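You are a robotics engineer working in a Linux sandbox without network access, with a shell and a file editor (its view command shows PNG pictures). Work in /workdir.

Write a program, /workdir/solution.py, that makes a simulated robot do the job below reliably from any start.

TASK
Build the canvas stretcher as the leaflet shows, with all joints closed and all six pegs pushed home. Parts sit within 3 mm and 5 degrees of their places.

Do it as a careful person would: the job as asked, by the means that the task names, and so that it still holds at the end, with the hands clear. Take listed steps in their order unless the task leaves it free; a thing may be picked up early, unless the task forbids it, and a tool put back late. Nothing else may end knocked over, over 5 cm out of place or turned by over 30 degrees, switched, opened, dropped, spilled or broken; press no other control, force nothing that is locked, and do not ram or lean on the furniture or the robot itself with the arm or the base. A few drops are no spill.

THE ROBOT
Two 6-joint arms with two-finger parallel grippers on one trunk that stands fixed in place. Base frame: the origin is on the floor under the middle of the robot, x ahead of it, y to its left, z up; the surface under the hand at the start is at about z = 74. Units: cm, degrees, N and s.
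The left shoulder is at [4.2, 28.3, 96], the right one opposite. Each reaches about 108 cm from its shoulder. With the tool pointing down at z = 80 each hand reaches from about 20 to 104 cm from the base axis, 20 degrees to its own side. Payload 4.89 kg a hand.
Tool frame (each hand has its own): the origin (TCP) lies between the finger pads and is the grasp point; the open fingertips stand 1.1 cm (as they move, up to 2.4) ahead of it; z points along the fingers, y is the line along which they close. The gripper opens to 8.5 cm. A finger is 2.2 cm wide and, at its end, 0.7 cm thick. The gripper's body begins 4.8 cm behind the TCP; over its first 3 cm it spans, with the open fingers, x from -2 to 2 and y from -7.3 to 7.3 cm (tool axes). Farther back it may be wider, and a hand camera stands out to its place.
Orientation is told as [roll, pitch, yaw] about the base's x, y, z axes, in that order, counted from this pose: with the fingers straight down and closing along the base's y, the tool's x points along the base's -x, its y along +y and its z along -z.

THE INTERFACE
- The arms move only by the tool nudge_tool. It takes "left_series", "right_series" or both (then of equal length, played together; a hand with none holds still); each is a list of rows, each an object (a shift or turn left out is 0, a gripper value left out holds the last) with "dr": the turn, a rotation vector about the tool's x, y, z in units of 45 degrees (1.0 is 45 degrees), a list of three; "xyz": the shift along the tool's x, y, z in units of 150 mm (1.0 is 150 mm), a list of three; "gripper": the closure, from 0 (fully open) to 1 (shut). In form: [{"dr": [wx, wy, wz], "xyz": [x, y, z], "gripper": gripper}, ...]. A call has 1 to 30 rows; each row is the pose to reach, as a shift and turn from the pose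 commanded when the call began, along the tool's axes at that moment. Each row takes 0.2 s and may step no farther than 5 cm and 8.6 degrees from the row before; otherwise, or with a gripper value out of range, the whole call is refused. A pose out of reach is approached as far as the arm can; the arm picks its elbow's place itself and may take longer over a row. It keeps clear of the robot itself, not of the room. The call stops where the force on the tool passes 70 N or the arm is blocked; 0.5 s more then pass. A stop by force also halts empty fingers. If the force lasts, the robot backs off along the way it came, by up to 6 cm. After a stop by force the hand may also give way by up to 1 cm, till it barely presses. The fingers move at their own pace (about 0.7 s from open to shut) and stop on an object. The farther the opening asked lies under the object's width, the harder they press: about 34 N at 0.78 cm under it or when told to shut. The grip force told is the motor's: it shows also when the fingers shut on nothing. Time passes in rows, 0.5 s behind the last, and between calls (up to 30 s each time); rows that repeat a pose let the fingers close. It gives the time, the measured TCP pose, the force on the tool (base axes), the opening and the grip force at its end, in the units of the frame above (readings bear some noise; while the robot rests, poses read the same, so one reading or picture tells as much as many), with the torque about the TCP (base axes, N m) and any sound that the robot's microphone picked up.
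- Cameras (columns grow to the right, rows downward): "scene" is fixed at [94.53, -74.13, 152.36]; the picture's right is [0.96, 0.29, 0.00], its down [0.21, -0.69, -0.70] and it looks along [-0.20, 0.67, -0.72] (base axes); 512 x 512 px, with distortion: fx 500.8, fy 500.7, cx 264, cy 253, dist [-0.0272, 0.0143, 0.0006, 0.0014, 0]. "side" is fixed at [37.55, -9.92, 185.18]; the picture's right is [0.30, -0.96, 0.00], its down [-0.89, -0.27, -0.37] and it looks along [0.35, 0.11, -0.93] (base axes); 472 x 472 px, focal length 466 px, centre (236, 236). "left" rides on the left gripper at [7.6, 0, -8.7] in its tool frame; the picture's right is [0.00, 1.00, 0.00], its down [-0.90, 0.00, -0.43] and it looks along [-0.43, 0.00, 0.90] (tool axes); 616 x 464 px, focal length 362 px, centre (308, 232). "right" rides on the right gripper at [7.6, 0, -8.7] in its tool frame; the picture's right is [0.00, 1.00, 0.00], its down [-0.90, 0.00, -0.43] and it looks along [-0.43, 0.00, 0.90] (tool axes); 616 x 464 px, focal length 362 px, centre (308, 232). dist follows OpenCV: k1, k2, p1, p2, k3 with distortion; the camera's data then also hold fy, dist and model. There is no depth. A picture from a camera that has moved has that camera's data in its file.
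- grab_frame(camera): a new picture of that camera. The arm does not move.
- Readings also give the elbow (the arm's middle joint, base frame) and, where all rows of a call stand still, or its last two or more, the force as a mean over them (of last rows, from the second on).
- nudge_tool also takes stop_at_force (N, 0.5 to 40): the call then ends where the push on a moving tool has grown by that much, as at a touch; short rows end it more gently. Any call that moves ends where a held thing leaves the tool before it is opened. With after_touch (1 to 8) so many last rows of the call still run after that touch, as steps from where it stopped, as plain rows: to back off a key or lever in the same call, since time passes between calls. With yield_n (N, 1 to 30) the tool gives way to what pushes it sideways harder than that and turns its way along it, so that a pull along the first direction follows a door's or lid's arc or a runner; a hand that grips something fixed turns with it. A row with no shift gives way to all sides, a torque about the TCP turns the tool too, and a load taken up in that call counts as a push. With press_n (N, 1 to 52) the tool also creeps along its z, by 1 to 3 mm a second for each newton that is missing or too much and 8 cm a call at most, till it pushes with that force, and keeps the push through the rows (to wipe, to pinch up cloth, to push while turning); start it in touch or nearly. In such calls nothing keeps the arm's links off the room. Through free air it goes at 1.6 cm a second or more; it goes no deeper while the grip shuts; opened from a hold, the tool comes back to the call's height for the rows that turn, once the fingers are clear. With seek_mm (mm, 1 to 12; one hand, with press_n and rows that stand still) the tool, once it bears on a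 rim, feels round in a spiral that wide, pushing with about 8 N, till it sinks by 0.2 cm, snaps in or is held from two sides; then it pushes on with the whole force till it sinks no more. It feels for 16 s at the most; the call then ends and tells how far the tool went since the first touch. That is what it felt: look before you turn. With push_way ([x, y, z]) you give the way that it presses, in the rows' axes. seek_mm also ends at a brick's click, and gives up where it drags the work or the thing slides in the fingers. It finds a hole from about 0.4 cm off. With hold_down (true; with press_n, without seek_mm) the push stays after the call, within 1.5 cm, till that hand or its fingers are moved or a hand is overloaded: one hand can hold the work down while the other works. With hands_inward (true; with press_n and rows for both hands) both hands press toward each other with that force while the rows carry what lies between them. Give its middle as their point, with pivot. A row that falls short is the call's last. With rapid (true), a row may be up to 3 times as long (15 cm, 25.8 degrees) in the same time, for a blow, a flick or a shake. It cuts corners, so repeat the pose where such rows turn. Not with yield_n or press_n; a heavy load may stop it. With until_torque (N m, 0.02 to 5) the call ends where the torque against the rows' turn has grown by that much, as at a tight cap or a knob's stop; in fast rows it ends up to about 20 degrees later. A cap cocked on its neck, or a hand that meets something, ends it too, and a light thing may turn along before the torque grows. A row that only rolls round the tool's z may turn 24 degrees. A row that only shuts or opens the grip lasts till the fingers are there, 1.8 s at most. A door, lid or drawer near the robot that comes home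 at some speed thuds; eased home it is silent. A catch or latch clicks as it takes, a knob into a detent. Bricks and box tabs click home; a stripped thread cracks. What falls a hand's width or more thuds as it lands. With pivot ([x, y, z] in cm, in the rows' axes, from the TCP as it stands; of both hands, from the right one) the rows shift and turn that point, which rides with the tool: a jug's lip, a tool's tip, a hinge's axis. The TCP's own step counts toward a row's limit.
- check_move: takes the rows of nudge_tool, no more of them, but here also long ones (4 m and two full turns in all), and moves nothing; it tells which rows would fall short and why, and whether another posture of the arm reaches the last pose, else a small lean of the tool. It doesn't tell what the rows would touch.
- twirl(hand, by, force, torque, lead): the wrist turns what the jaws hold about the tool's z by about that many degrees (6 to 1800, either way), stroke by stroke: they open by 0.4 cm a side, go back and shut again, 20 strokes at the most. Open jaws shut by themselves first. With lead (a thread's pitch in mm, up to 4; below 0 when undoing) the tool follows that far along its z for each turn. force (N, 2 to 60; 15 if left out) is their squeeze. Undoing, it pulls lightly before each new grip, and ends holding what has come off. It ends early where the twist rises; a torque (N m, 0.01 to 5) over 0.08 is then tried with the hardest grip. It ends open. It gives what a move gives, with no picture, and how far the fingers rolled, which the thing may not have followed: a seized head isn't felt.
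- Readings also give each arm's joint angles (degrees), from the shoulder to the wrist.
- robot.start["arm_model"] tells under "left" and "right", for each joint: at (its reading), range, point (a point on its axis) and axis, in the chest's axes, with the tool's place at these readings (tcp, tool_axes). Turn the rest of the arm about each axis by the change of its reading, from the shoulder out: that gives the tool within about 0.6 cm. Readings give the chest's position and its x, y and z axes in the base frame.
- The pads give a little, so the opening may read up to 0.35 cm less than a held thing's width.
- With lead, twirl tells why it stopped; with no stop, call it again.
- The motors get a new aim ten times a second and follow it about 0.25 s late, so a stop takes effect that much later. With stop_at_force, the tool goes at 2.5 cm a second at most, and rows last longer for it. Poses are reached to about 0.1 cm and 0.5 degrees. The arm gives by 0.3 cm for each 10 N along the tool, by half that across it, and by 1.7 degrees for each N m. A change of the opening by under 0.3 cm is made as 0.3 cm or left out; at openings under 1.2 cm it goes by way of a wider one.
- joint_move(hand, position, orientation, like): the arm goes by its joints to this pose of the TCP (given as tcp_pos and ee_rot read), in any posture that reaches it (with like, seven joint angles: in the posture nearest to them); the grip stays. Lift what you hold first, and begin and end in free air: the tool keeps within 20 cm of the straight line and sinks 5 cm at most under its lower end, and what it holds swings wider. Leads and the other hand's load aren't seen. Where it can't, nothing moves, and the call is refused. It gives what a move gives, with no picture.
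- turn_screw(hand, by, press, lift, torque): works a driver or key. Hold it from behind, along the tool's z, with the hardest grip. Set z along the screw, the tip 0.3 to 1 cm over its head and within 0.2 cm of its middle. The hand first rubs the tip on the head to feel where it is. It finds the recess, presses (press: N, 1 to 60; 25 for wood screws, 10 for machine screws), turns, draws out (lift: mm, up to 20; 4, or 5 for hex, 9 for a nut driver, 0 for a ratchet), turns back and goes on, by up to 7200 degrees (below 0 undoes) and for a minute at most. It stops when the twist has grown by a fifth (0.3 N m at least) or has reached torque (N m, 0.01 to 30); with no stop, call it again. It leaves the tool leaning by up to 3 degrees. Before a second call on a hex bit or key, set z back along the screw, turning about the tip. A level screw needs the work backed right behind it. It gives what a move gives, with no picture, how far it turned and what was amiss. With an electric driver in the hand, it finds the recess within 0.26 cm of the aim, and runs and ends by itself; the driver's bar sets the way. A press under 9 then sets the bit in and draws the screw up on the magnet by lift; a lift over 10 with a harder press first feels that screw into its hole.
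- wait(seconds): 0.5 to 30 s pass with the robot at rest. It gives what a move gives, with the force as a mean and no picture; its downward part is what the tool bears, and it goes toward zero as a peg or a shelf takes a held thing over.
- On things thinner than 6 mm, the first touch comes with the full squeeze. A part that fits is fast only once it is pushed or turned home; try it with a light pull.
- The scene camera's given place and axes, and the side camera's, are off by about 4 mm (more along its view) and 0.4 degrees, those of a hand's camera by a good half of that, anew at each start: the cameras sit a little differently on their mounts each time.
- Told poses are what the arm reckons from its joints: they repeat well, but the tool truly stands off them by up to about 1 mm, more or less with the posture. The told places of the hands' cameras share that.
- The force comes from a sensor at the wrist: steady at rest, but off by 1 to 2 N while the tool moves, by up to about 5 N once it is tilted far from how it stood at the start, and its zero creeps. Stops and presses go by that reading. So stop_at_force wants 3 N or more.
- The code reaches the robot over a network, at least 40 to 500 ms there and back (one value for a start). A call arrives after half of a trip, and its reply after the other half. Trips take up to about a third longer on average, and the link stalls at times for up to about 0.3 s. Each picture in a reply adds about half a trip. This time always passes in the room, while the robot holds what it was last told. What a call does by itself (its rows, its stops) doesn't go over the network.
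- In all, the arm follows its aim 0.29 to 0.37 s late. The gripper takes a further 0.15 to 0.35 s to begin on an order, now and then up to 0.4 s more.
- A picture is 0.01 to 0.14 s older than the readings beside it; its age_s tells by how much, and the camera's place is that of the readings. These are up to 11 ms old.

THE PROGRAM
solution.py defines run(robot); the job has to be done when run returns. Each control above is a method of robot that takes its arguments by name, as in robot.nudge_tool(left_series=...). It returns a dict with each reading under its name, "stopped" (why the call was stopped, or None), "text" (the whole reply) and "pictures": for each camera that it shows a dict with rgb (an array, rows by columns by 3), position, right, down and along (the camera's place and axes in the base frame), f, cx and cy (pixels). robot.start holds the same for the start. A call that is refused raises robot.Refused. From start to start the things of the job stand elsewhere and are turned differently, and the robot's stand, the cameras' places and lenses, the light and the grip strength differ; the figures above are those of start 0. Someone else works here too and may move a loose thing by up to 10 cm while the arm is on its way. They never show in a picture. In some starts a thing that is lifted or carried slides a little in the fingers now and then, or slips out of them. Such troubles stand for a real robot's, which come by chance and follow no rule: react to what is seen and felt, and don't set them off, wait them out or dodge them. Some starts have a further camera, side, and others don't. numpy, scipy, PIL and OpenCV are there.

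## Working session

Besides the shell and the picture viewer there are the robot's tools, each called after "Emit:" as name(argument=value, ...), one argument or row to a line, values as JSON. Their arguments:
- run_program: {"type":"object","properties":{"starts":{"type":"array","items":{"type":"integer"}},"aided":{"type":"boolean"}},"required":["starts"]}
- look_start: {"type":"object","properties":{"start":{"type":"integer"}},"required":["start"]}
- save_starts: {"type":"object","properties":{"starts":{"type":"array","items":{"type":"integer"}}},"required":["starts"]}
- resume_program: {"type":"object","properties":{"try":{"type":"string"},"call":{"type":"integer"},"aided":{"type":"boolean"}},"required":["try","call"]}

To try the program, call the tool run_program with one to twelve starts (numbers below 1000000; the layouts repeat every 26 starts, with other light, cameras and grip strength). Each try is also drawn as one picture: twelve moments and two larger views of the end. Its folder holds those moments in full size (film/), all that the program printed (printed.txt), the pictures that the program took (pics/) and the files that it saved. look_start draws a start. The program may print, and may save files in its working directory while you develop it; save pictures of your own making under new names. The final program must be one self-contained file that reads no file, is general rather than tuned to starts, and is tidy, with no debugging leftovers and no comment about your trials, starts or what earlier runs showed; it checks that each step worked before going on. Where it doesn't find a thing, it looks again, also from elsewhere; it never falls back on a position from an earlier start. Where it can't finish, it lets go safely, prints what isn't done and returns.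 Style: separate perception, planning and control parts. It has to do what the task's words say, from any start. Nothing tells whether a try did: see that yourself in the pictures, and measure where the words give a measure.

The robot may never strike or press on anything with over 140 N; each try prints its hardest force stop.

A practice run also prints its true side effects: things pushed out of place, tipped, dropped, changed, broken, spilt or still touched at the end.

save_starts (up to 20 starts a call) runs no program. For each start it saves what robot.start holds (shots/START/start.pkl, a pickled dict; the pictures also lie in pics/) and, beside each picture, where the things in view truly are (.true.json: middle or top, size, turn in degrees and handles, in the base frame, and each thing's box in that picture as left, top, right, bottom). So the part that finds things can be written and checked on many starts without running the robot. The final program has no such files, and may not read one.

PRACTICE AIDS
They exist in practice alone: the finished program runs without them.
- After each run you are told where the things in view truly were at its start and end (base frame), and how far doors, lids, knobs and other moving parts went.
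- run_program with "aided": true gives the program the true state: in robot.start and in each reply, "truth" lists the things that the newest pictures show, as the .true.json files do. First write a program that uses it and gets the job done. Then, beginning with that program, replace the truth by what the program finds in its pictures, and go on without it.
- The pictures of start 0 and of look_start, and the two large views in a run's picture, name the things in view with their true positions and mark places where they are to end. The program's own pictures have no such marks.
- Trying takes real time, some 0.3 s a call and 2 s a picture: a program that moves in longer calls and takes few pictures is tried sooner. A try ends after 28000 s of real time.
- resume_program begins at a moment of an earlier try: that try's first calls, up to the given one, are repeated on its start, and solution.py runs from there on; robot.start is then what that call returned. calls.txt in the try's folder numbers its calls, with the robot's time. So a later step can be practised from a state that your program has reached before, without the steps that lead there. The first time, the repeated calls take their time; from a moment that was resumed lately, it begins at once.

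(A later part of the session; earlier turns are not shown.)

```bash
cd /workdir; ls -la . src dev runs; cat dev/build.sh; wc -l src/* dev/*.py
```

```text
.:
total 76
drwxr-xr-x 10 agent agent  4096 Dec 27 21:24 .
drwxr-xr-x 22 root  root   4096 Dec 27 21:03 ..
drwxr-xr-x  2 agent agent  4096 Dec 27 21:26 __pycache__
drwxr-xr-x  2 agent agent  4096 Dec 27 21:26 dev
drwxr-xr-x  2 agent agent  4096 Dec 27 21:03 pics
drwxr-xr-x  9 agent agent  4096 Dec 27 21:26 runs
drwxr-xr-x 28 agent agent  4096 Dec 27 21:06 shots
-rw-r--r--  1 agent agent 34454 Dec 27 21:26 solution.py
drwxr-xr-x  2 agent agent  4096 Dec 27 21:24 src
drwxr-xr-x  3 agent agent  4096 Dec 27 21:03 start0
drwxr-xr-x  2 agent agent  4096 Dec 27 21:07 view

dev:
total 72
drwxr-xr-x  2 agent agent 4096 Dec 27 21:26 .
drwxr-xr-x 10 agent agent 4096 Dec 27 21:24 ..
-rw-r--r--  1 agent agent 2397 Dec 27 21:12 base.py
-rwxr-xr-x  1 agent agent  183 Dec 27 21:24 build.sh
-rw-r--r--  1 agent agent  325 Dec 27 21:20 data.py
-rw-r--r--  1 agent agent  796 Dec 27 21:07 e1.py
-rw-r--r--  1 agent agent 1293 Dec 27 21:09 e2.py
-rw-r--r--  1 agent agent  779 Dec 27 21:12 e3.py
-rw-r--r--  1 agent agent 1300 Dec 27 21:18 e4.py
-rw-r--r--  1 agent agent 2276 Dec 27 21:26 e5.py
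-rw-r--r--  1 agent agent 2177 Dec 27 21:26 lib.py
-rw-r--r--  1 agent agent 1302 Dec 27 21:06 mont.py
-rw-r--r--  1 agent agent 1426 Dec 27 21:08 ortho.py
-rw-r--r--  1 agent agent  564 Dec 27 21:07 sv.py
-rw-r--r--  1 agent agent 1172 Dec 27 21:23 t1.py
-rw-r--r--  1 agent agent  425 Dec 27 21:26 t2.py
-rw-r--r--  1 agent agent  340 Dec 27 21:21 test_core.py
-rw-r--r--  1 agent agent 1499 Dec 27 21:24 x.py

runs:
total 36
drwxr-xr-x  9 agent agent 4096 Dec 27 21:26 .
drwxr-xr-x 10 agent agent 4096 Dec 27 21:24 ..
drwxr-xr-x  3 agent agent 4096 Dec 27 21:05 002_start1
drwxr-xr-x  4 agent agent 4096 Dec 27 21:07 004_start0
drwxr-xr-x  4 agent agent 4096 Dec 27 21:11 005_start0
drwxr-xr-x  4 agent agent 4096 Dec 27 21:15 006_start7
drwxr-xr-x  4 agent agent 4096 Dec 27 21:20 007_start0
drwxr-xr-x  4 agent agent 4096 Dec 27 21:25 008_start7
drwxr-xr-x  4 agent agent 4096 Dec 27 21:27 009_start7

src:
total 48
drwxr-xr-x  2 agent agent  4096 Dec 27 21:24 .
drwxr-xr-x 10 agent agent  4096 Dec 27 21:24 ..
-rw-r--r--  1 agent agent   332 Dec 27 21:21 00_head.py
-rw-r--r--  1 agent agent  6589 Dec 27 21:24 10_geometry.py
-rw-r--r--  1 agent agent 16357 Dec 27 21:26 20_view.py
-rw-r--r--  1 agent agent  3098 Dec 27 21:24 40_kinematics.py
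-rw-r--r--  1 agent agent  4303 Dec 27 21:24 60_arm.py
#!/bin/bash
# build.sh [extra files]: joins src/* and the extras into solution.py
cd /workdir; cat src/*.py "$@" > solution.py; python3 -m py_compile solution.py && wc -l solution.py
   12 src/00_head.py
  175 src/10_geometry.py
  312 src/20_view.py
   62 src/40_kinematics.py
  106 src/60_arm.py
   47 dev/base.py
    7 dev/data.py
   16 dev/e1.py
   28 dev/e2.py
   14 dev/e3.py
   24 dev/e4.py
   29 dev/e5.py
   36 dev/lib.py
   24 dev/mont.py
   25 dev/ortho.py
   13 dev/sv.py
   22 dev/t1.py
    8 dev/t2.py
    7 dev/test_core.py
   26 dev/x.py
  993 total
```

```bash
cd /workdir; cat src/00_head.py src/10_geometry.py src/20_view.py
```

```text
"""Builds the canvas stretcher: two long bars, three short bars, six pegs.

Lengths are in cm, angles in degrees, forces in N. A pose is a 4 x 4 matrix in the base frame.
"""
import itertools

import cv2
import numpy as np
from scipy import ndimage
from scipy.spatial import ConvexHull
from scipy.spatial.transform import Rotation


# ======================================================================================
# Geometry and the sizes of things
# ======================================================================================

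UP = np.array([0.0, 0.0, 1.0])
TOOL_DOWN = np.diag([-1.0, 1.0, -1.0])

TABLE_Z = 74.0
BOARD_LENGTH, BOARD_WIDTH, BOARD_THICK = 88.0, 32.0, 0.9
BAR_WIDTH, BAR_THICK = 3.4, 1.8
MORTISE_PITCH = 13.3
SHOULDER, TENON_HOLE, TENON_TIP = 8.7, 10.4, 11.75
PEG_LENGTH, PEG_HEAD, PEG_RADIUS, SHANK_RADIUS = 2.8, 1.2, 0.7, 0.39


def unit(v):
    v = np.asarray(v, float)
    return v / np.maximum(np.linalg.norm(v, axis=-1, keepdims=True), 1e-12)


def turn(axis, degrees):
    return Rotation.from_rotvec(unit(axis) * np.radians(degrees)).as_matrix()


def make_pose(place=(0, 0, 0), axes=None):
    pose = np.eye(4)
    pose[:3, 3] = place
    if axes is not None:
        pose[:3, :3] = axes
    return pose


def flat_pose(x, y, z, yaw=0.0):
    return make_pose((x, y, z), turn(UP, yaw))


def inverse(pose):
    return make_pose(-pose[:3, :3].T @ pose[:3, 3], pose[:3, :3].T)


def carry(pose, points):
    return np.asarray(points, float) @ pose[:3, :3].T + pose[:3, 3]


def shifted(pose, by):
    """The pose moved by a vector given in the base frame."""
    return make_pose(by) @ pose


def from_twist(twist):
    return make_pose(twist[:3], Rotation.from_rotvec(twist[3:], degrees=True).as_matrix())


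def to_twist(pose):
    return np.r_[pose[:3, 3], Rotation.from_matrix(pose[:3, :3]).as_rotvec(degrees=True)]


def difference(a, b):
    """Distance and angle between two poses."""
    twist = to_twist(inverse(a) @ b)
    return np.linalg.norm(twist[:3]), np.linalg.norm(twist[3:])


def heading(v):
    return np.degrees(np.arctan2(v[1], v[0]))


def level(yaw):
    return np.array([np.cos(np.radians(yaw)), np.sin(np.radians(yaw)), 0.0])


def wrap(degrees, period=360.0):
    return (degrees + period / 2) % period - period / 2


def slope(v):
    """Angle between a unit vector and straight up."""
    return np.degrees(np.arccos(np.clip(v[2], -1, 1)))


def circle(radius, height, count):
    angle = (np.arange(count) + 0.5) * 2 * np.pi / count
    return np.c_[radius * np.cos(angle), radius * np.sin(angle), np.full(count, height)]


class Shape:
    """A rigid body made of boxes (centre, half sizes), with round holes (x, y, z, radius)."""

    def __init__(self, name, boxes, holes=(), spacing=0.5):
        self.name = name
        self.boxes = [(np.array(c, float), np.array(h, float)) for c, h in boxes]
        self.holes = np.array(holes, float).reshape(-1, 4)
        self.corners = np.array([c + h * s for c, h in self.boxes
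                                 for s in itertools.product((-1, 1), repeat=3)])
        self.edges = self._edge_samples(spacing)

    def _edge_samples(self, spacing):
        """Points on the box edges, each with its direction and its two faces' normals."""
        rows, eye = [], np.eye(3)
        for centre, half in self.boxes:
            for a, b, c in ((0, 1, 2), (1, 2, 0), (2, 0, 1)):
                reach = half[a] - 0.35
                if reach <= 0:
                    continue
                steps = np.linspace(-reach, reach, min(int(2 * reach / spacing) + 1, 60))
                for sb, sc in itertools.product((-1, 1), repeat=2):
                    corner = centre + sb * half[b] * eye[b] + sc * half[c] * eye[c]
                    rows += [(corner + s * eye[a], eye[a], sb * eye[b], sc * eye[c]) for s in steps]
        return np.array(rows)

    def distance(self, local):
        """Signed distance of points given in the shape's own frame."""
        best = np.full(local.shape[:-1], np.inf)
        for centre, half in self.boxes:
            q = np.abs(local - centre) - half
            best = np.minimum(best, np.linalg.norm(np.maximum(q, 0), axis=-1) + np.minimum(q.max(-1), 0))
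        return best

    def ray_entry(self, origin, rays):
        """How many ray lengths lie before the shape is met (inf for a miss), in its own frame."""
        best = np.full(len(rays), np.inf)
        scale = 1 / np.where(np.abs(rays) < 1e-9, 1e-9, rays)
        for centre, half in self.boxes:
            a, b = (centre - half - origin) * scale, (centre + half - origin) * scale
            near, far = np.minimum(a, b).max(1), np.maximum(a, b).min(1)
            best = np.minimum(best, np.where((near < far) & (far > 0), near, np.inf))
        return best


LONG = Shape("long bar", [((0, 0, 0), (15.0, BAR_WIDTH / 2, BAR_THICK / 2))],
             [(k * MORTISE_PITCH, 0, BAR_THICK / 2, 0.41) for k in (-1, 0, 1)])
SHORT = Shape("short bar",
              [((0, 0, 0), (SHOULDER, BAR_WIDTH / 2, BAR_THICK / 2))]
              + [((k * (SHOULDER + TENON_TIP) / 2, 0, 0), ((TENON_TIP - SHOULDER) / 2, 1.2, 0.3)) for k in (-1, 1)],
              [(k * TENON_HOLE, 0, 0.3, 0.42) for k in (-1, 1)])
RACK = Shape("peg rack", [((0, 0, -0.85), (8.0, 4.5, 0.85))],
             [(6.0 * i, 2.5 * j, 0, 0.45) for i in (-1, 0, 1) for j in (-1, 1)])
PEG = Shape("peg", [((0, 0, PEG_LENGTH - PEG_HEAD / 2), (PEG_RADIUS, PEG_RADIUS, PEG_HEAD / 2)),
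                    ((0, 0, 0.8), (SHANK_RADIUS, SHANK_RADIUS, 0.8))])


class Thing:
    """A shape at a pose. A bar's x runs along it; a peg's z runs from its tip to its head."""

    def __init__(self, shape, pose):
        self.shape, self.pose = shape, pose

    @property
    def middle(self):
        return carry(self.pose, (0, 0, PEG_LENGTH / 2) if self.shape is PEG else (0, 0, 0))

    def distance(self, points):
        return self.shape.distance(carry(inverse(self.pose), points))

    def ray_entry(self, origin, rays):
        return self.shape.ray_entry(carry(inverse(self.pose), origin), rays @ self.pose[:3, :3])


def tip_reach(opening):
    """How far the fingertips stand ahead of the TCP."""
    return float(np.interp(opening, (0, 1.3, 2.3, 3.4, 4.7, 5.9, 7.2, 8.5),
                           (2.43, 2.45, 2.41, 2.33, 2.15, 1.92, 1.57, 1.1)))


def finger_boxes(opening):
    """One finger as (x half width, y from, y to, z from, z to): pad, its back, knuckle, links."""
    inner, tip = opening / 2, tip_reach(opening)
    outer = 6.3 + 0.15 * opening
    return [(1.1, inner, inner + 0.75, tip - 3.8, tip),
            (0.8, inner + 0.75, inner + 1.3, tip - 3.8, tip - 0.6),
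            (1.9, inner, inner + 1.5, tip - 5.4, tip - 3.7),
            (1.4, inner + 1.3, inner + 3.2, tip - 5.9, tip - 4.3),
            (1.9, 0.6 * inner, (inner + 3.2 + outer) / 2, -7.5, tip - 5.9),
            (1.9, 0.0, outer, -10.0, min(tip - 7.4, -5.0))]


# ======================================================================================
# Perception: pictures, and models fitted to their edges
# ======================================================================================

def white_balance(rgb):
    """Channel gains that make the bright, nearly grey parts of a picture (table, wall) grey."""
    pixels = cv2.blur(rgb.astype(np.float32), (5, 5)).reshape(-1, 3) + 1
    usable = pixels[pixels.max(1) < 252] if (pixels.max(1) < 252).any() else pixels
    grey = np.median(usable[usable[:, 1] >= np.percentile(usable[:, 1], 65)], axis=0)
    return (grey[1] / grey).astype(np.float32)


def told_camera_pose(picture):
    left, _, right = np.linalg.svd(np.c_[picture["right"], picture["down"], picture["along"]])
    return make_pose(picture["position"], left @ right)


class View:
    """One picture with its camera. A hand camera comes with its Mount, tool pose and opening."""

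    def __init__(self, picture, gains, mount=None, tool=None, opening=None):
        self.rgb = picture["rgb"].astype(np.float32) * gains
        self.told = told_camera_pose(picture) if mount is None else tool @ mount.told
        self.mount, self.tool = mount, tool
        self.focal = np.array([picture["f"], picture.get("fy") or picture["f"]], float)
        self.centre = np.array([picture["cx"], picture["cy"]], float) - 0.5
        self.dist = None if picture.get("dist") is None else np.array(picture["dist"], float)
        self.size = np.array(self.rgb.shape[1::-1])
        red, green, blue = np.moveaxis(self.rgb, 2, 0)
        self.channels = {"warm": red - blue, "light": np.ascontiguousarray(green), "red": red - green}
        soft = np.log(cv2.GaussianBlur(self.rgb, (0, 0), 0.8) + 4)
        redness, yellowness = soft[..., 0] - soft[..., 1], soft[..., 1] - soft[..., 2]
        lit = soft[..., 0] > np.log(30)
        self.wood = lit & (yellowness > 0.17) & (redness > 0.05) & (redness < 0.8 * yellowness)
        self.brown = lit & (redness > 0.17) & (redness > 1.05 * yellowness) & (yellowness > -0.02)
        self.open = np.ones(self.rgb.shape[:2], np.uint8)
        if mount is not None:
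            self._mask_fingers(opening)

    @property
    def pose(self):
        return self.told if self.mount is None else self.told @ self.mount.correction

    def _mask_fingers(self, opening):
        for half, y0, y1, z0, z1 in finger_boxes(opening):
            for side in (-1, 1):
                corners = np.array(list(itertools.product((-half, half), (side * y0, side * y1), (z0, z1))))
                pixels = np.clip(self.project(carry(self.tool, corners)), -3000, 3000).astype(np.int32)
                cv2.fillConvexPoly(self.open, cv2.convexHull(pixels), 0)
        margin = 7 if self.mount.calibrated else 25
        self.open = cv2.erode(self.open, np.ones((margin, margin), np.uint8))

    def project(self, points, pose=None):
        pose = self.pose if pose is None else pose
        local = (np.asarray(points, float) - pose[:3, 3]) @ pose[:3, :3]
        flat = local[..., :2] / np.maximum(local[..., 2:], 0.5)
        if self.dist is not None:
            k1, k2, p1, p2, k3 = self.dist
            x, y = np.moveaxis(np.clip(flat, -1.2, 1.2), -1, 0)
            r2 = x * x + y * y
            gain = 1 + r2 * (k1 + r2 * (k2 + r2 * k3))
            flat = np.stack([x * gain + 2 * p1 * x * y + p2 * (r2 + 2 * x * x),
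                             y * gain + 2 * p2 * x * y + p1 * (r2 + 2 * y * y)], -1)
        return flat * self.focal + self.centre

    def rays(self, pixels):
        """Directions through pixels, scaled to unit depth."""
        flat = (np.asarray(pixels, float).reshape(-1, 2) - self.centre) / self.focal
        if self.dist is not None:
            flat = cv2.undistortPoints(flat[:, None], np.eye(3), self.dist)[:, 0]
        return np.c_[flat, np.ones(len(flat))] @ self.pose[:3, :3].T

    def on_plane(self, pixels, height):
        rays, origin = self.rays(pixels), self.pose[:3, 3]
        return origin + rays * ((height - origin[2]) / np.minimum(rays[:, 2], -1e-3))[:, None]

    def depth(self, points):
        return (np.asarray(points, float) - self.pose[:3, 3]) @ self.pose[:3, 2]

    def sample(self, image, pixels, border=cv2.BORDER_REPLICATE):
        pixels = np.asarray(pixels, np.float32)
        grid = pixels if pixels.ndim == 3 else pixels.reshape(-1, 1, 2)
        if grid.size == 0:
            return np.zeros(pixels.shape[:-1], np.float32)
        values = cv2.remap(image.astype(np.float32, copy=False), grid, None, cv2.INTER_LINEAR, borderMode=border)
        return values.reshape(pixels.shape[:-1] + image.shape[2:])

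    def shows(self, pixels):
        """Which pixels are inside the picture and not covered by the fingers."""
        index = np.round(np.clip(pixels, -1, self.size)).astype(int)
        inside = np.all((index >= 1) & (index < self.size - 1), axis=-1)
        index = np.clip(index, 0, self.size - 1)
        return inside & (self.open[index[..., 1], index[..., 0]] > 0)

    def unhidden(self, points, things):
        """Which points are in sight, with none of the things in front of them."""
        origin = self.pose[:3, 3]
        seen = self.shows(self.project(points)) & (self.depth(points) > 2)
        limit = 1 - 0.1 / np.linalg.norm(points - origin, axis=1)
        for thing in things:
            seen &= thing.ray_entry(origin, points - origin) > limit
        return seen


class Mount:
    """Where a hand camera sits: as the robot tells it, and the measured correction to that."""

    def __init__(self, told):
        self.told = told
        self.correction = np.eye(4)
        self.calibrated = False


def image_normals(view, points, tangents, outwards):
    """Pixels of edge points and the unit normals there that point off the body."""
    pixels = view.project(points)
    along = unit(view.project(points + 0.05 * tangents) - pixels)
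    normals = np.c_[along[:, 1], -along[:, 0]]
    sign = np.sum(normals * (view.project(points + 0.05 * outwards) - pixels), axis=1)
    return pixels, normals * np.where(sign < 0, -1, 1)[:, None]


def box_outline(view, thing, others, sharp=False):
    """A bar's outline where no wood lies beside it, or the rim of the rack's top.

    `sharp` leaves out the shaded lower edges and the bevelled tips of tenons.
    """
    points, tangents, first, second = np.moveaxis(thing.shape.edges, 1, 0)
    axes, origin = thing.pose[:3, :3], view.pose[:3, 3]
    sight = unit(carry(inverse(thing.pose), origin) - points)
    a, b = np.sum(sight * first, 1), np.sum(sight * second, 1)
    keep = (points[:, 2] > -1e-6) if thing.shape is RACK else (a > 0) != (b > 0)
    if sharp and thing.shape is not RACK:
        keep &= (np.maximum(first @ axes[2], second @ axes[2]) > 0.5) & (np.abs(tangents @ axes[2]) < 0.7)
        keep &= (np.abs(points[:, 0]) < TENON_TIP - 0.3) | (thing.shape is LONG)
    outwards = np.where((a > 0)[:, None], first * np.abs(b)[:, None] + second * a[:, None],
                        second * np.abs(a)[:, None] + first * b[:, None])
    if thing.shape is RACK:
        outwards = (first + second) * (1, 1, 0)
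    points, world = points[keep], carry(thing.pose, points[keep])
    pixels, normals = image_normals(view, world, tangents[keep] @ axes.T, unit(outwards[keep]) @ axes.T)
    keep = view.unhidden(world, [thing] + others)
    if thing.shape is not RACK:
        for offset in (1.5, 4.0):
            rays = view.rays(pixels + offset * normals)
            for other in [thing] + [o for o in others if o.shape is not RACK]:
                keep &= np.isinf(other.ray_entry(origin, rays))
    return points[keep], pixels[keep], normals[keep]


def hole_outline(view, thing, others):
    """The rims of a thing's holes, with normals that point into the hole."""
    ring = circle(1.0, 0.0, 12)
    points = np.concatenate([hole[:3] + hole[3] * ring for hole in thing.shape.holes])
    radial = np.tile(ring, (len(thing.shape.holes), 1)) @ thing.pose[:3, :3].T
    world = carry(thing.pose, points)
    pixels, normals = image_normals(view, world, np.cross(thing.pose[:3, 2], radial), -radial)
    keep = view.unhidden(world, [thing] + others)
    return points[keep], pixels[keep], normals[keep]


PEG_HEAD_RINGS = np.r_[circle(0.5, PEG_LENGTH, 48), circle(PEG_RADIUS, PEG_LENGTH - 0.15, 48),
                       circle(PEG_RADIUS, PEG_LENGTH - PEG_HEAD, 48)]
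PEG_SHANK_RINGS = np.r_[circle(SHANK_RADIUS, PEG_LENGTH - PEG_HEAD, 48), circle(SHANK_RADIUS, 0.3, 48),
                        circle(0.24, 0.0, 48)]


def peg_hulls(view, pose):
    """The convex outlines of head and shank, each as (model points, pixels), counterclockwise."""
    hulls = []
    for rings in (PEG_HEAD_RINGS, PEG_SHANK_RINGS):
        pixels = view.project(carry(pose, rings))
        order = ConvexHull(pixels, qhull_options="QJ").vertices
        hulls.append((rings[order], pixels[order]))
    return hulls


def peg_outline(view, thing, others):
    """A peg's outline: those of head and shank, less what lies within the other."""
    hulls, rows = peg_hulls(view, thing.pose), []
    for (model, pixels), (_, neighbour) in zip(hulls, hulls[::-1]):
        model, pixels = np.r_[model, model[:1]], np.r_[pixels, pixels[:1]]
        arc = np.r_[0, np.cumsum(np.linalg.norm(np.diff(pixels, axis=0), axis=1))]
        at = (np.arange(28) + 0.5) * arc[-1] / 28
        index = np.clip(np.searchsorted(arc, at) - 1, 0, len(arc) - 2)
        share = ((at - arc[index]) / np.maximum(arc[index + 1] - arc[index], 1e-9))[:, None]
        points = model[index] * (1 - share) + model[index + 1] * share
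        along = unit(pixels[index + 1] - pixels[index])
        normals = np.c_[along[:, 1], -along[:, 0]]
        at = view.project(carry(thing.pose, points))
        clear = np.array([cv2.pointPolygonTest(neighbour.astype(np.float32), tuple(p), True) < -1.0
                          for p in at + 1.5 * normals])
        clear &= view.unhidden(carry(thing.pose, points), others)
        rows.append((points[clear], at[clear], normals[clear]))
    return tuple(np.concatenate(column) for column in zip(*rows))


def find_edges(view, channel, pixels, normals, radius, least):
    """Along each normal, the place where the channel falls most steeply, and whether it is clear."""
    steps = np.arange(-np.ceil(radius) - 2, np.ceil(radius) + 2.01, 0.5)
    lines = pixels[:, None] + steps[None, :, None] * normals[:, None]
    side = normals[:, None, ::-1] * (0.8, -0.8)
    profile = sum(view.sample(view.channels[channel], lines + k * side) for k in (-1, 0, 1)) / 3
    fall = -2 * ndimage.gaussian_filter1d(profile, 1.6, axis=1, order=1, mode="nearest")
    usable = view.shows(lines) & (np.abs(steps) <= radius)
    peaks = usable & (fall >= np.roll(fall, 1, 1)) & (fall > np.roll(fall, -1, 1)) & (fall > least)
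    best = np.argmax(np.where(peaks, fall * (1 - 0.5 * (steps / radius) ** 2), -1), axis=1)
    best = np.clip(best, 1, len(steps) - 2)
    rows = np.arange(len(pixels))
    before, at, after = (fall[rows, best + k] for k in (-1, 0, 1))
    offset = steps[best] + 0.25 * (before - after) / np.minimum(before - 2 * at + after, -1e-6)
    found = pixels + np.clip(offset, -radius - 1, radius + 1)[:, None] * normals
    return found, peaks[rows, best] & view.shows(found + 2 * normals) & view.shows(found - 2 * normals)


def match_edges(view, thing, others, reach):
    """Pairs model edge points with picture edges within `reach` cm.

    Returns model points, normals, matched pixels, weights, and how many points were tried.
    """
    scale = view.focal[0] / max(view.depth(thing.middle), 8.0)
    radius = float(np.clip(reach * scale, 1.5, 40))
    if thing.shape is PEG:
        sets = [(peg_outline(view, thing, others), "red", radius, 1.5, 1.0)]
    else:
        channel = "light" if thing.shape is RACK else "warm"
        sets = [(box_outline(view, thing, others, reach <= 0.4), channel, radius, 4.0, 0.5 if thing.shape is RACK else 1.0)]
        if reach <= 0.4 and scale > 6:
            sets.append((hole_outline(view, thing, others), "light", min(radius, 0.3 * scale), 6.0, 1.5))
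    rows, tried = [(np.zeros((0, 3)), np.zeros((0, 2)), np.zeros((0, 2)), np.zeros(0))], 0
    for (points, pixels, normals), channel, within, least, weight in sets:
        if len(points):
            found, good = find_edges(view, channel, pixels, normals, within, least)
            rows.append((points[good], normals[good], found[good], np.full(good.sum(), weight)))
            tried += len(points)
    return (*(np.concatenate(column) for column in zip(*rows)), tried)


def robust_solve(residuals, weights, values, spread, floor, rounds=4):
    """Gauss-Newton with Cauchy weights and a zero-mean prior of the given spread on the values."""
    values = values.copy()
    for _ in range(rounds):
        base = residuals(values)
        slopes = np.stack([(residuals(values + 1e-3 * e) - base) / 1e-3 for e in np.eye(len(values))], 1)
        scale = max(1.5 * np.median(np.abs(base)), floor)
        weight = weights / (1 + (base / (1.5 * scale)) ** 2) / (3 * scale) ** 2
        normal = slopes.T @ (weight[:, None] * slopes) + np.diag(1 / spread ** 2)
        values -= np.linalg.solve(normal, slopes.T @ (weight * base) + values / spread ** 2)
    return values


ON_LEVEL = np.array([3.0, 3.0, 0.003, 0.01, 0.01, 20.0])
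ANY_POSE = np.array([3.0, 3.0, 1.0, 15.0, 5.0, 20.0])
COARSE, FINE = (1.5, 0.8, 0.4, 0.2, 0.1), (0.4, 0.2, 0.1)


def fit_thing(thing, views, others=(), spread=ON_LEVEL, reaches=FINE):
    """Fits a thing's pose to its edges in the views.

    `spread` tells how freely it may shift along and turn about its own axes. Returns the fitted
    Thing, the share of its visible edge points that lie on picture edges, and their number.
    """
    start, twist = thing.pose, np.zeros(6)
    others = [o for o in others if o is not thing]
    hits = tried = 0
    for reach in reaches:
        current = Thing(thing.shape, start @ from_twist(twist))
        matches = [(view, match_edges(view, current, others, reach)) for view in views]
        tried = sum(match[4] for _, match in matches)
        weights = np.concatenate([match[3] for _, match in matches])
        if len(weights) < 6:
            return current, 0.0, 0

        def residuals(values):
            pose = start @ from_twist(values)
            return np.concatenate([np.sum((view.project(carry(pose, points)) - found) * normals, axis=1)
                                   for view, (points, normals, found, _, _) in matches])

        twist = robust_solve(residuals, weights, twist, np.asarray(spread, float), 0.25)
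        hits = int(np.sum(np.abs(residuals(twist)) < 1.0))
    return Thing(thing.shape, start @ from_twist(twist)), hits / max(tried, 1), hits


def calibrate_mount(mount, views, target, others):
    """Finds a hand camera's true place from views of one still thing under different wrist turns.

    Returns the refitted thing and the poorest view's share of edge points that fit.
    """
    start, values = target.pose, np.zeros(12)
    spread = np.r_[[0.2] * 3, [0.3] * 3, 2.0, 2.0, 0.05, 0.05, 0.05, 10.0]
    others = [o for o in others if o is not target]
    shares = [0.0]
    for reach in (1.0, 0.6, 0.4, 0.2, 0.1, 0.1):
        mount.correction = from_twist(values[:6])
        target = Thing(target.shape, start @ from_twist(values[6:]))
        matches = [(view, match_edges(view, target, others, reach)) for view in views]
        matches = [(view, match) for view, match in matches if match[4] >= 20]
        if len(matches) < 3 or sum(len(match[3]) for _, match in matches) < 60:
            return target, 0.0

        def errors(v):
            correction, pose = from_twist(v[:6]), start @ from_twist(v[6:])
            return [np.sum((view.project(carry(pose, points), view.told @ correction) - found) * normals, axis=1)
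                    for view, (points, normals, found, _, _) in matches]

        weights = np.concatenate([match[3] for _, match in matches])
        values = robust_solve(lambda v: np.concatenate(errors(v)), weights, values, spread, 0.3)
        shares = [np.sum(np.abs(e) < 1.5) / match[4] for e, (_, match) in zip(errors(values), matches)]
    mount.correction = from_twist(values[:6])
    return Thing(target.shape, start @ from_twist(values[6:])), min(shares)
```

```bash
cd /workdir; cat src/40_kinematics.py src/60_arm.py dev/x.py dev/e5.py dev/lib.py dev/data.py
```

```text
# ======================================================================================
# Planning: what the arms reach
# ======================================================================================

class Reach:
    """Kinematics of one arm: a turning base, two long links, and an offset wrist."""

    UPPER, FORE, SIDE, WRIST, TOOL = 42.5, 39.2, 13.4, 10.0, 24.2
    LONGEST, SHORTEST, MAX_ROLL = 81.2, 24.0, 170.0

    def __init__(self, base, side):
        self.base, self.side = np.array(base, float), side

    def _wrist(self, place, fingers):
        """The forward axis of the wrist, and the way from the base to the forearm's end."""
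        wrist = place - self.TOOL * fingers - self.base
        radius = max(np.hypot(wrist[0], wrist[1]), self.SIDE + 1)
        across = level(heading(wrist) + self.side * np.degrees(np.arcsin(self.SIDE / radius)) + 90)
        forward = unit(np.cross(fingers, across))
        return forward, wrist - self.WRIST * forward + self.side * self.SIDE * across

    def roll(self, pose):
        """The angle of the last joint."""
        forward, _ = self._wrist(pose[:3, 3], pose[:3, 2])
        front = -pose[:3, 0]
        return np.degrees(np.arctan2(np.cross(front, forward) @ pose[:3, 2], forward @ front))

    def with_roll(self, place, fingers, roll):
        """The tool pose at a place, with the fingers' direction and the last joint's angle."""
        forward, _ = self._wrist(place, fingers)
        x = -turn(fingers, -roll) @ forward
        return make_pose(place, np.c_[x, np.cross(fingers, x), fingers])

    def spare(self, pose):
        """How much stretch the arm has left at a pose; below zero where it falls short."""
        stretch = np.linalg.norm(self._wrist(pose[:3, 3], pose[:3, 2])[1])
        return min(self.LONGEST - stretch, stretch - self.SHORTEST)

    def reaches(self, *poses):
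        return all(self.spare(p) >= 0 and abs(self.roll(p)) <= self.MAX_ROLL for p in poses)

    def between(self, start, goal, stride, swing):
        """Poses from start (left out) to goal on a straight line, never across the wrist's stop."""
        rolls = self.roll(start), self.roll(goal)
        distance, _ = difference(start, goal)
        lean = np.degrees(np.arccos(np.clip(start[:3, 2] @ goal[:3, 2], -1, 1)))
        count = int(max(1, np.ceil(distance / stride), np.ceil((abs(rolls[1] - rolls[0]) + lean) / swing)))
        while True:
            poses = [self.with_roll(start[:3, 3] * (1 - t) + goal[:3, 3] * t,
                                    unit(start[:3, 2] * (1 - t) + goal[:3, 2] * t),
                                    rolls[0] * (1 - t) + rolls[1] * t)
                     for t in np.arange(1, count) / count] + [goal]
            if all(difference(a, b)[1] <= swing for a, b in zip([start] + poses, poses)):
                return poses
            count += 1 + count // 5


def tool_pose(place, yaw, tilt=0.0):
    """Fingers down at a yaw, then tilted about the closing line; above zero lifts the camera."""
    return make_pose(place, turn(UP, yaw) @ turn((0, 1, 0), tilt) @ TOOL_DOWN)


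# ======================================================================================
# Control: the arms
# ======================================================================================

class Trouble(Exception):
    """A step did not go as planned."""


OPEN = 8.5


class Station:
    """The robot's latest readings, and its cameras."""

    def __init__(self, robot):
        self.robot = robot
        self.readings = robot.start
        self.gains = {name: white_balance(p["rgb"]) for name, p in robot.start["pictures"].items()}
        self.arms = {name: Arm(self, name) for name in ("left", "right")}

    def picture(self, camera):
        return self.robot.grab_frame(camera=camera)["pictures"][camera]

    def fixed_view(self, camera):
        return View(self.picture(camera), self.gains[camera])


class Arm:
    """One arm: its readings, its moves and its camera."""

    def __init__(self, station, name):
        self.station, self.name = station, name
        start = station.robot.start
        base = np.add(start["chest position"], start["arm_model"][name]["point"][0])
        self.reach = Reach(base, 1 if name == "left" else -1)
        self.mount = Mount(inverse(self.pose) @ told_camera_pose(start["pictures"][name]))
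        self.aim = self.pose

    def _reading(self, key):
        return self.station.readings[f"{self.name}_{key}"]

    @property
    def pose(self):
        axes = Rotation.from_euler("xyz", self._reading("ee_rot"), degrees=True).as_matrix()
        return make_pose(self._reading("tcp_pos"), axes @ TOOL_DOWN)

    @property
    def force(self):
        return np.array(self._reading("force"), float)

    @property
    def opening(self):
        return float(self._reading("width"))

    def view(self, picture=None):
        picture = picture or self.station.picture(self.name)
        return View(picture, self.station.gains[self.name], self.mount, self.pose, self.opening)

    def _play(self, poses, opening=None, **options):
        """Sends one call of rows. Returns whether a force or a limit ended it early."""
        rows = []
        for pose in poses:
            twist = to_twist(inverse(self.aim) @ pose)
            rows.append({"xyz": (twist[:3] / 15).tolist(), "dr": (twist[3:] / 45).tolist()})
            if opening is not None:
                rows[-1]["gripper"] = float(np.clip(1 - opening / OPEN, 0, 1))
        reply = self.station.robot.nudge_tool(**{f"{self.name}_series": rows}, **options)
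        self.station.readings = reply
        ended = bool(reply["stopped"]) or "as far as the arm can" in reply["text"]
        self.aim = self.pose if ended else poses[-1]
        return ended

    def follow(self, poses, opening=None, **options):
        """Plays any number of rows; returns whether they ended early."""
        return any(self._play(poses[i:i + 30], opening, **options) for i in range(0, len(poses), 30))

    def move(self, *goals, opening=None, stride=4.0, swing=8.0):
        """Goes through free air by way of the goals."""
        poses, last = [], self.aim
        for goal in goals:
            poses += self.reach.between(last, goal, stride, swing)
            last = goal
        if self.follow(poses + [last], opening):
            raise Trouble(f"the {self.name} arm was stopped on its way: {self.station.readings['stopped']}")
        self.aim = self.pose

    def settle(self, goal, point=(0, 0, 0), within=0.03):
        """Goes to a pose and corrects until a point that rides with the tool is where it should be."""
        for _ in range(4):
            self.move(goal, stride=2.0)
            miss = np.linalg.norm(carry(self.pose, point) - carry(goal, point))
            if miss < within and difference(self.pose, goal)[1] < 0.15:
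                break

    def feel(self, goal, force, stride=0.3):
        """Goes slowly toward a goal; returns whether it met something on the way."""
        return self.follow(self.reach.between(self.aim, goal, stride, 4.0), stop_at_force=force)

    def shift(self, by, stride=0.3):
        """Moves the commanded pose while in touch with something."""
        return self.follow(self.reach.between(self.aim, shifted(self.aim, by), stride, 4.0) + [shifted(self.aim, by)])

    def grip(self, opening):
        self._play([self.aim] * 4, opening)

import pickle
np.set_printoptions(precision=3,suppress=True,linewidth=200)
def truth_things(r):
    out=[]
    for t in r.get('truth') or []:
        c=t['centre']
        if 'long' in t['name']: out.append(Thing(LONG,flat_pose(*c,t['yaw']+90)))
        elif 'short' in t['name']: out.append(Thing(SHORT,flat_pose(*c,t['yaw'])))
        elif 'peg' in t['name']: out.append(Thing(PEG,flat_pose(c[0],c[1],c[2]-1.4,0)))
    return out
def near(ts,shape,p): return min((t for t in ts if t.shape is shape),key=lambda t:np.linalg.norm(t.middle[:2]-p))
def fmt(t):
    p=t.pose; return f"[{p[0,3]:.3f} {p[1,3]:.3f} {p[2,3]:.3f} yaw {heading(p[:3,0]):.2f} pitch {np.degrees(np.arcsin(p[2,0])):.2f} roll {np.degrees(np.arcsin(p[2,1])):.2f}]"
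_n=[0]
def snap(arm,name=None):
    p=arm.station.picture(arm.name); _n[0]+=1
    pickle.dump({'pic':p,'last':{k:v for k,v in arm.station.readings.items() if k!='pictures'},'mount':(arm.mount.told,arm.mount.correction),'gains':arm.station.gains[arm.name],'hand':arm.name},open(f'snap_{name or _n[0]}.pkl','wb'))
    return arm.view(p)
def calib(arm,t,others,z=86):
    V=[]
    for dx,dy,dz,yaw in ((0,0,0,-135),(0,0,0,-45),(0,0,0,45),(0,0,0,135),(-6,7,3,0),(-6,-7,3,0),(4,0,8,0)):
        arm.move(tool_pose(t.middle*(1,1,0)+(dx,dy,z+dz),yaw),opening=8.5); V.append(snap(arm))
    t,q=calibrate_mount(arm.mount,V,t,others); arm.mount.calibrated=True
    print('calib',to_twist(arm.mount.correction),fmt(t),q); return t
IN_HAND=np.array([1.0,0.05,0.3,0.3,3.0,0.5])
def run(robot):
    S=Station(robot); L=S.arms['left']; T=truth_things(robot.start)
    A=near(T,LONG,(74,3)); s=near(T,SHORT,(80,28))
    A=calib(L,A,T)
    L.move(tool_pose((A.middle[0],A.middle[1],83),-12),opening=5); L.move(tool_pose((A.middle[0],A.middle[1],77.5),-12)); L.grip(2)
    L.move(shifted(L.aim,UP*3),tool_pose((83,-3,80.5),0),tool_pose((83,-3,77.5),0)); L.grip(5); L.move(shifted(L.aim,UP*10),opening=5)
    A=Thing(LONG,flat_pose(83,-3,75.8,0))
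    L.move(tool_pose((79.9,27.7-2,86),90)); s,q,n=fit_thing(s,[snap(L)],T,reaches=COARSE); print('short',fmt(s),q,n)
    L.settle(tool_pose(carry(s.pose,(2.5,0,1.7)),heading(-s.pose[:3,0]))); L.grip(2); held=inverse(L.pose)@s.pose
    L.move(shifted(L.aim,UP*3))
    for k,(lat,dz,dyaw) in enumerate([(0,0,0),(0.05,0,0),(-0.1,0,0),(0.15,0,0),(-0.2,0,0),(0,0.05,0),(0,0.1,0),(0,0.15,0),(0,0,0.7),(0,0,-1.5)]):
        L.move(tool_pose(carry(A.pose,(-6,6,14)),90))
        v=snap(L); h,q,n=fit_thing(Thing(SHORT,v.tool@held),[v],[A],IN_HAND*(1,1,.01,.01,.01,1)); held=inverse(v.tool)@h.pose
        A,qa,na=fit_thing(A,[v],[h],reaches=COARSE)
        print(f'--- lat {lat} dz {dz} dyaw {dyaw}: held',to_twist(inverse(make_pose((0,0,0),TOOL_DOWN@np.diag([-1,-1,1.])))@held),round(q,2),n,'A',fmt(A),round(qa,2),na)
        mouth=A.pose@flat_pose(-13.3+lat,1.7,dz,dyaw)
        at=lambda d: mouth@flat_pose(0,11.75-d,0,-90)@inverse(held)
        L.move(shifted(at(-0.6),UP*2)); L.feel(at(-0.6),15); L.settle(at(-0.6),carry(held,(11.75,0,0)))
        F=[]
        for d in (0.3,1.2,2.1,3.05):
            L.follow(L.reach.between(L.aim,at(d),0.2,4)+[at(d)]*2); F.append(np.round(L.force,1).tolist())
        keep=L.aim
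        L.grip(4.6); L.move(shifted(L.aim,UP*11)); v=snap(L)
        s=Thing(SHORT,keep@held)
        A2,qa,na=fit_thing(A,[v],[s],reaches=COARSE); s,q,n=fit_thing(s,[v],[A2],reaches=COARSE)
        print('   F',F,'\n   A moved',to_twist(inverse(A.pose)@A2.pose)[[0,1,5]],round(qa,2),'short in A',to_twist(inverse(A2.pose@flat_pose(-13.3,10.4,0,-90))@s.pose@flat_pose(10.4,0,0)@flat_pose(0,0,0))[[0,1,5]]-(10.4,0,0),round(q,2))
        L.settle(s.pose@inverse(held)); L.grip(2)
        L.follow(L.reach.between(L.aim,shifted(L.aim,-s.pose[:3,0]*4.5),0.3,4)); L.move(shifted(L.aim,UP*4))
        A=A2
import glob,sys,pickle
sys.path.insert(0,'/workdir/dev')
exec(''.join(open(f).read() for f in sorted(glob.glob('/workdir/src/*.py'))))
np.set_printoptions(precision=3,suppress=True,linewidth=200)
import base as _b, data
def toolpose(st,h): return make_pose(st[h+'_tcp_pos'],_b.rot(*st[h+'_ee_rot']))
def draw(view,things,others=(),scale=2,reach=0.1):
    im=np.clip(view.rgb,0,255).astype(np.uint8); im[view.open==0]=im[view.open==0]//2+np.array([0,40,0],np.uint8)
    im=cv2.resize(im,None,fx=scale,fy=scale,interpolation=cv2.INTER_CUBIC)
    for t in things:
        o=[x for x in list(things)+list(others) if x is not t]
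        sets=[peg_outline(view,t,o)] if t.shape is PEG else [box_outline(view,t,o),hole_outline(view,t,o)]
        for _,px,_ in sets:
            for p in px: cv2.circle(im,tuple(np.round(((p+0.5)*scale-0.5)*16).astype(int).tolist()),16,(255,0,255),-1,cv2.LINE_AA,4)
    return im
def show(ims,cols=2,name='a'):
    ims=list(ims)
    while len(ims)%cols: ims.append(ims[0]*0)
    cv2.imwrite(f'/workdir/view/{name}.png',np.vstack([np.hstack(ims[i:i+cols]) for i in range(0,len(ims),cols)])[:,:,::-1])
def load(run,n,mount=None):
    d=pickle.load(open(f'/workdir/runs/{run}/snap_{n}.pkl','rb'))
    if mount is None:
        mount=Mount(d['mount'][0]); mount.correction=d['mount'][1]; mount.calibrated=True
    h=d['hand']; return View(d['pic'],d['gains'],mount,toolpose(d['last'],h),d['last'][h+'_width'])
def fmt(t):
    p=t.pose; return f"[{p[0,3]:.3f} {p[1,3]:.3f} {p[2,3]:.3f} yaw {heading(p[:3,0]):.2f} pitch {np.degrees(np.arcsin(p[2,0])):.2f} roll {np.degrees(np.arcsin(p[2,1])):.2f}]"
def resid(v,t,others=()):
    pts,nr,fd,w,n=match_edges(v,t,list(others),0.2)
    W=carry(t.pose,pts); r=np.sum((fd-v.project(W))*nr,1)*v.depth(W)/362
    g={}
    for p,x,ww in zip(pts,r,w):
        if ww>1.2: k='hole%d'%round(p[0]/10)
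        elif abs(p[0])>14.99 or abs(abs(p[0])-8.7)<.005 or abs(abs(p[0])-11.75)<.005: k='end%.1f%s'%(p[0],'T' if p[2]>0 else 'B')
        else: k='y%.1f%s'%(p[1],'T' if p[2]>0 else 'B')
        g.setdefault(k,[]).append(x)
    return ' '.join(f'{k}:{np.median(x):.3f}({len(x)})' for k,x in sorted(g.items()) if len(x)>2)
import pickle,json,glob,numpy as np
def start(s): return pickle.load(open(f'/workdir/shots/{s}/start.pkl','rb'))
def things(s):
    th={}
    for f in glob.glob(f'/workdir/shots/{s}/pics/*.true.json'):
        for t in json.load(open(f))['things']: th[(t['name'],tuple(t['centre']))]=t
    return [th[k] for k in sorted(th)]
```

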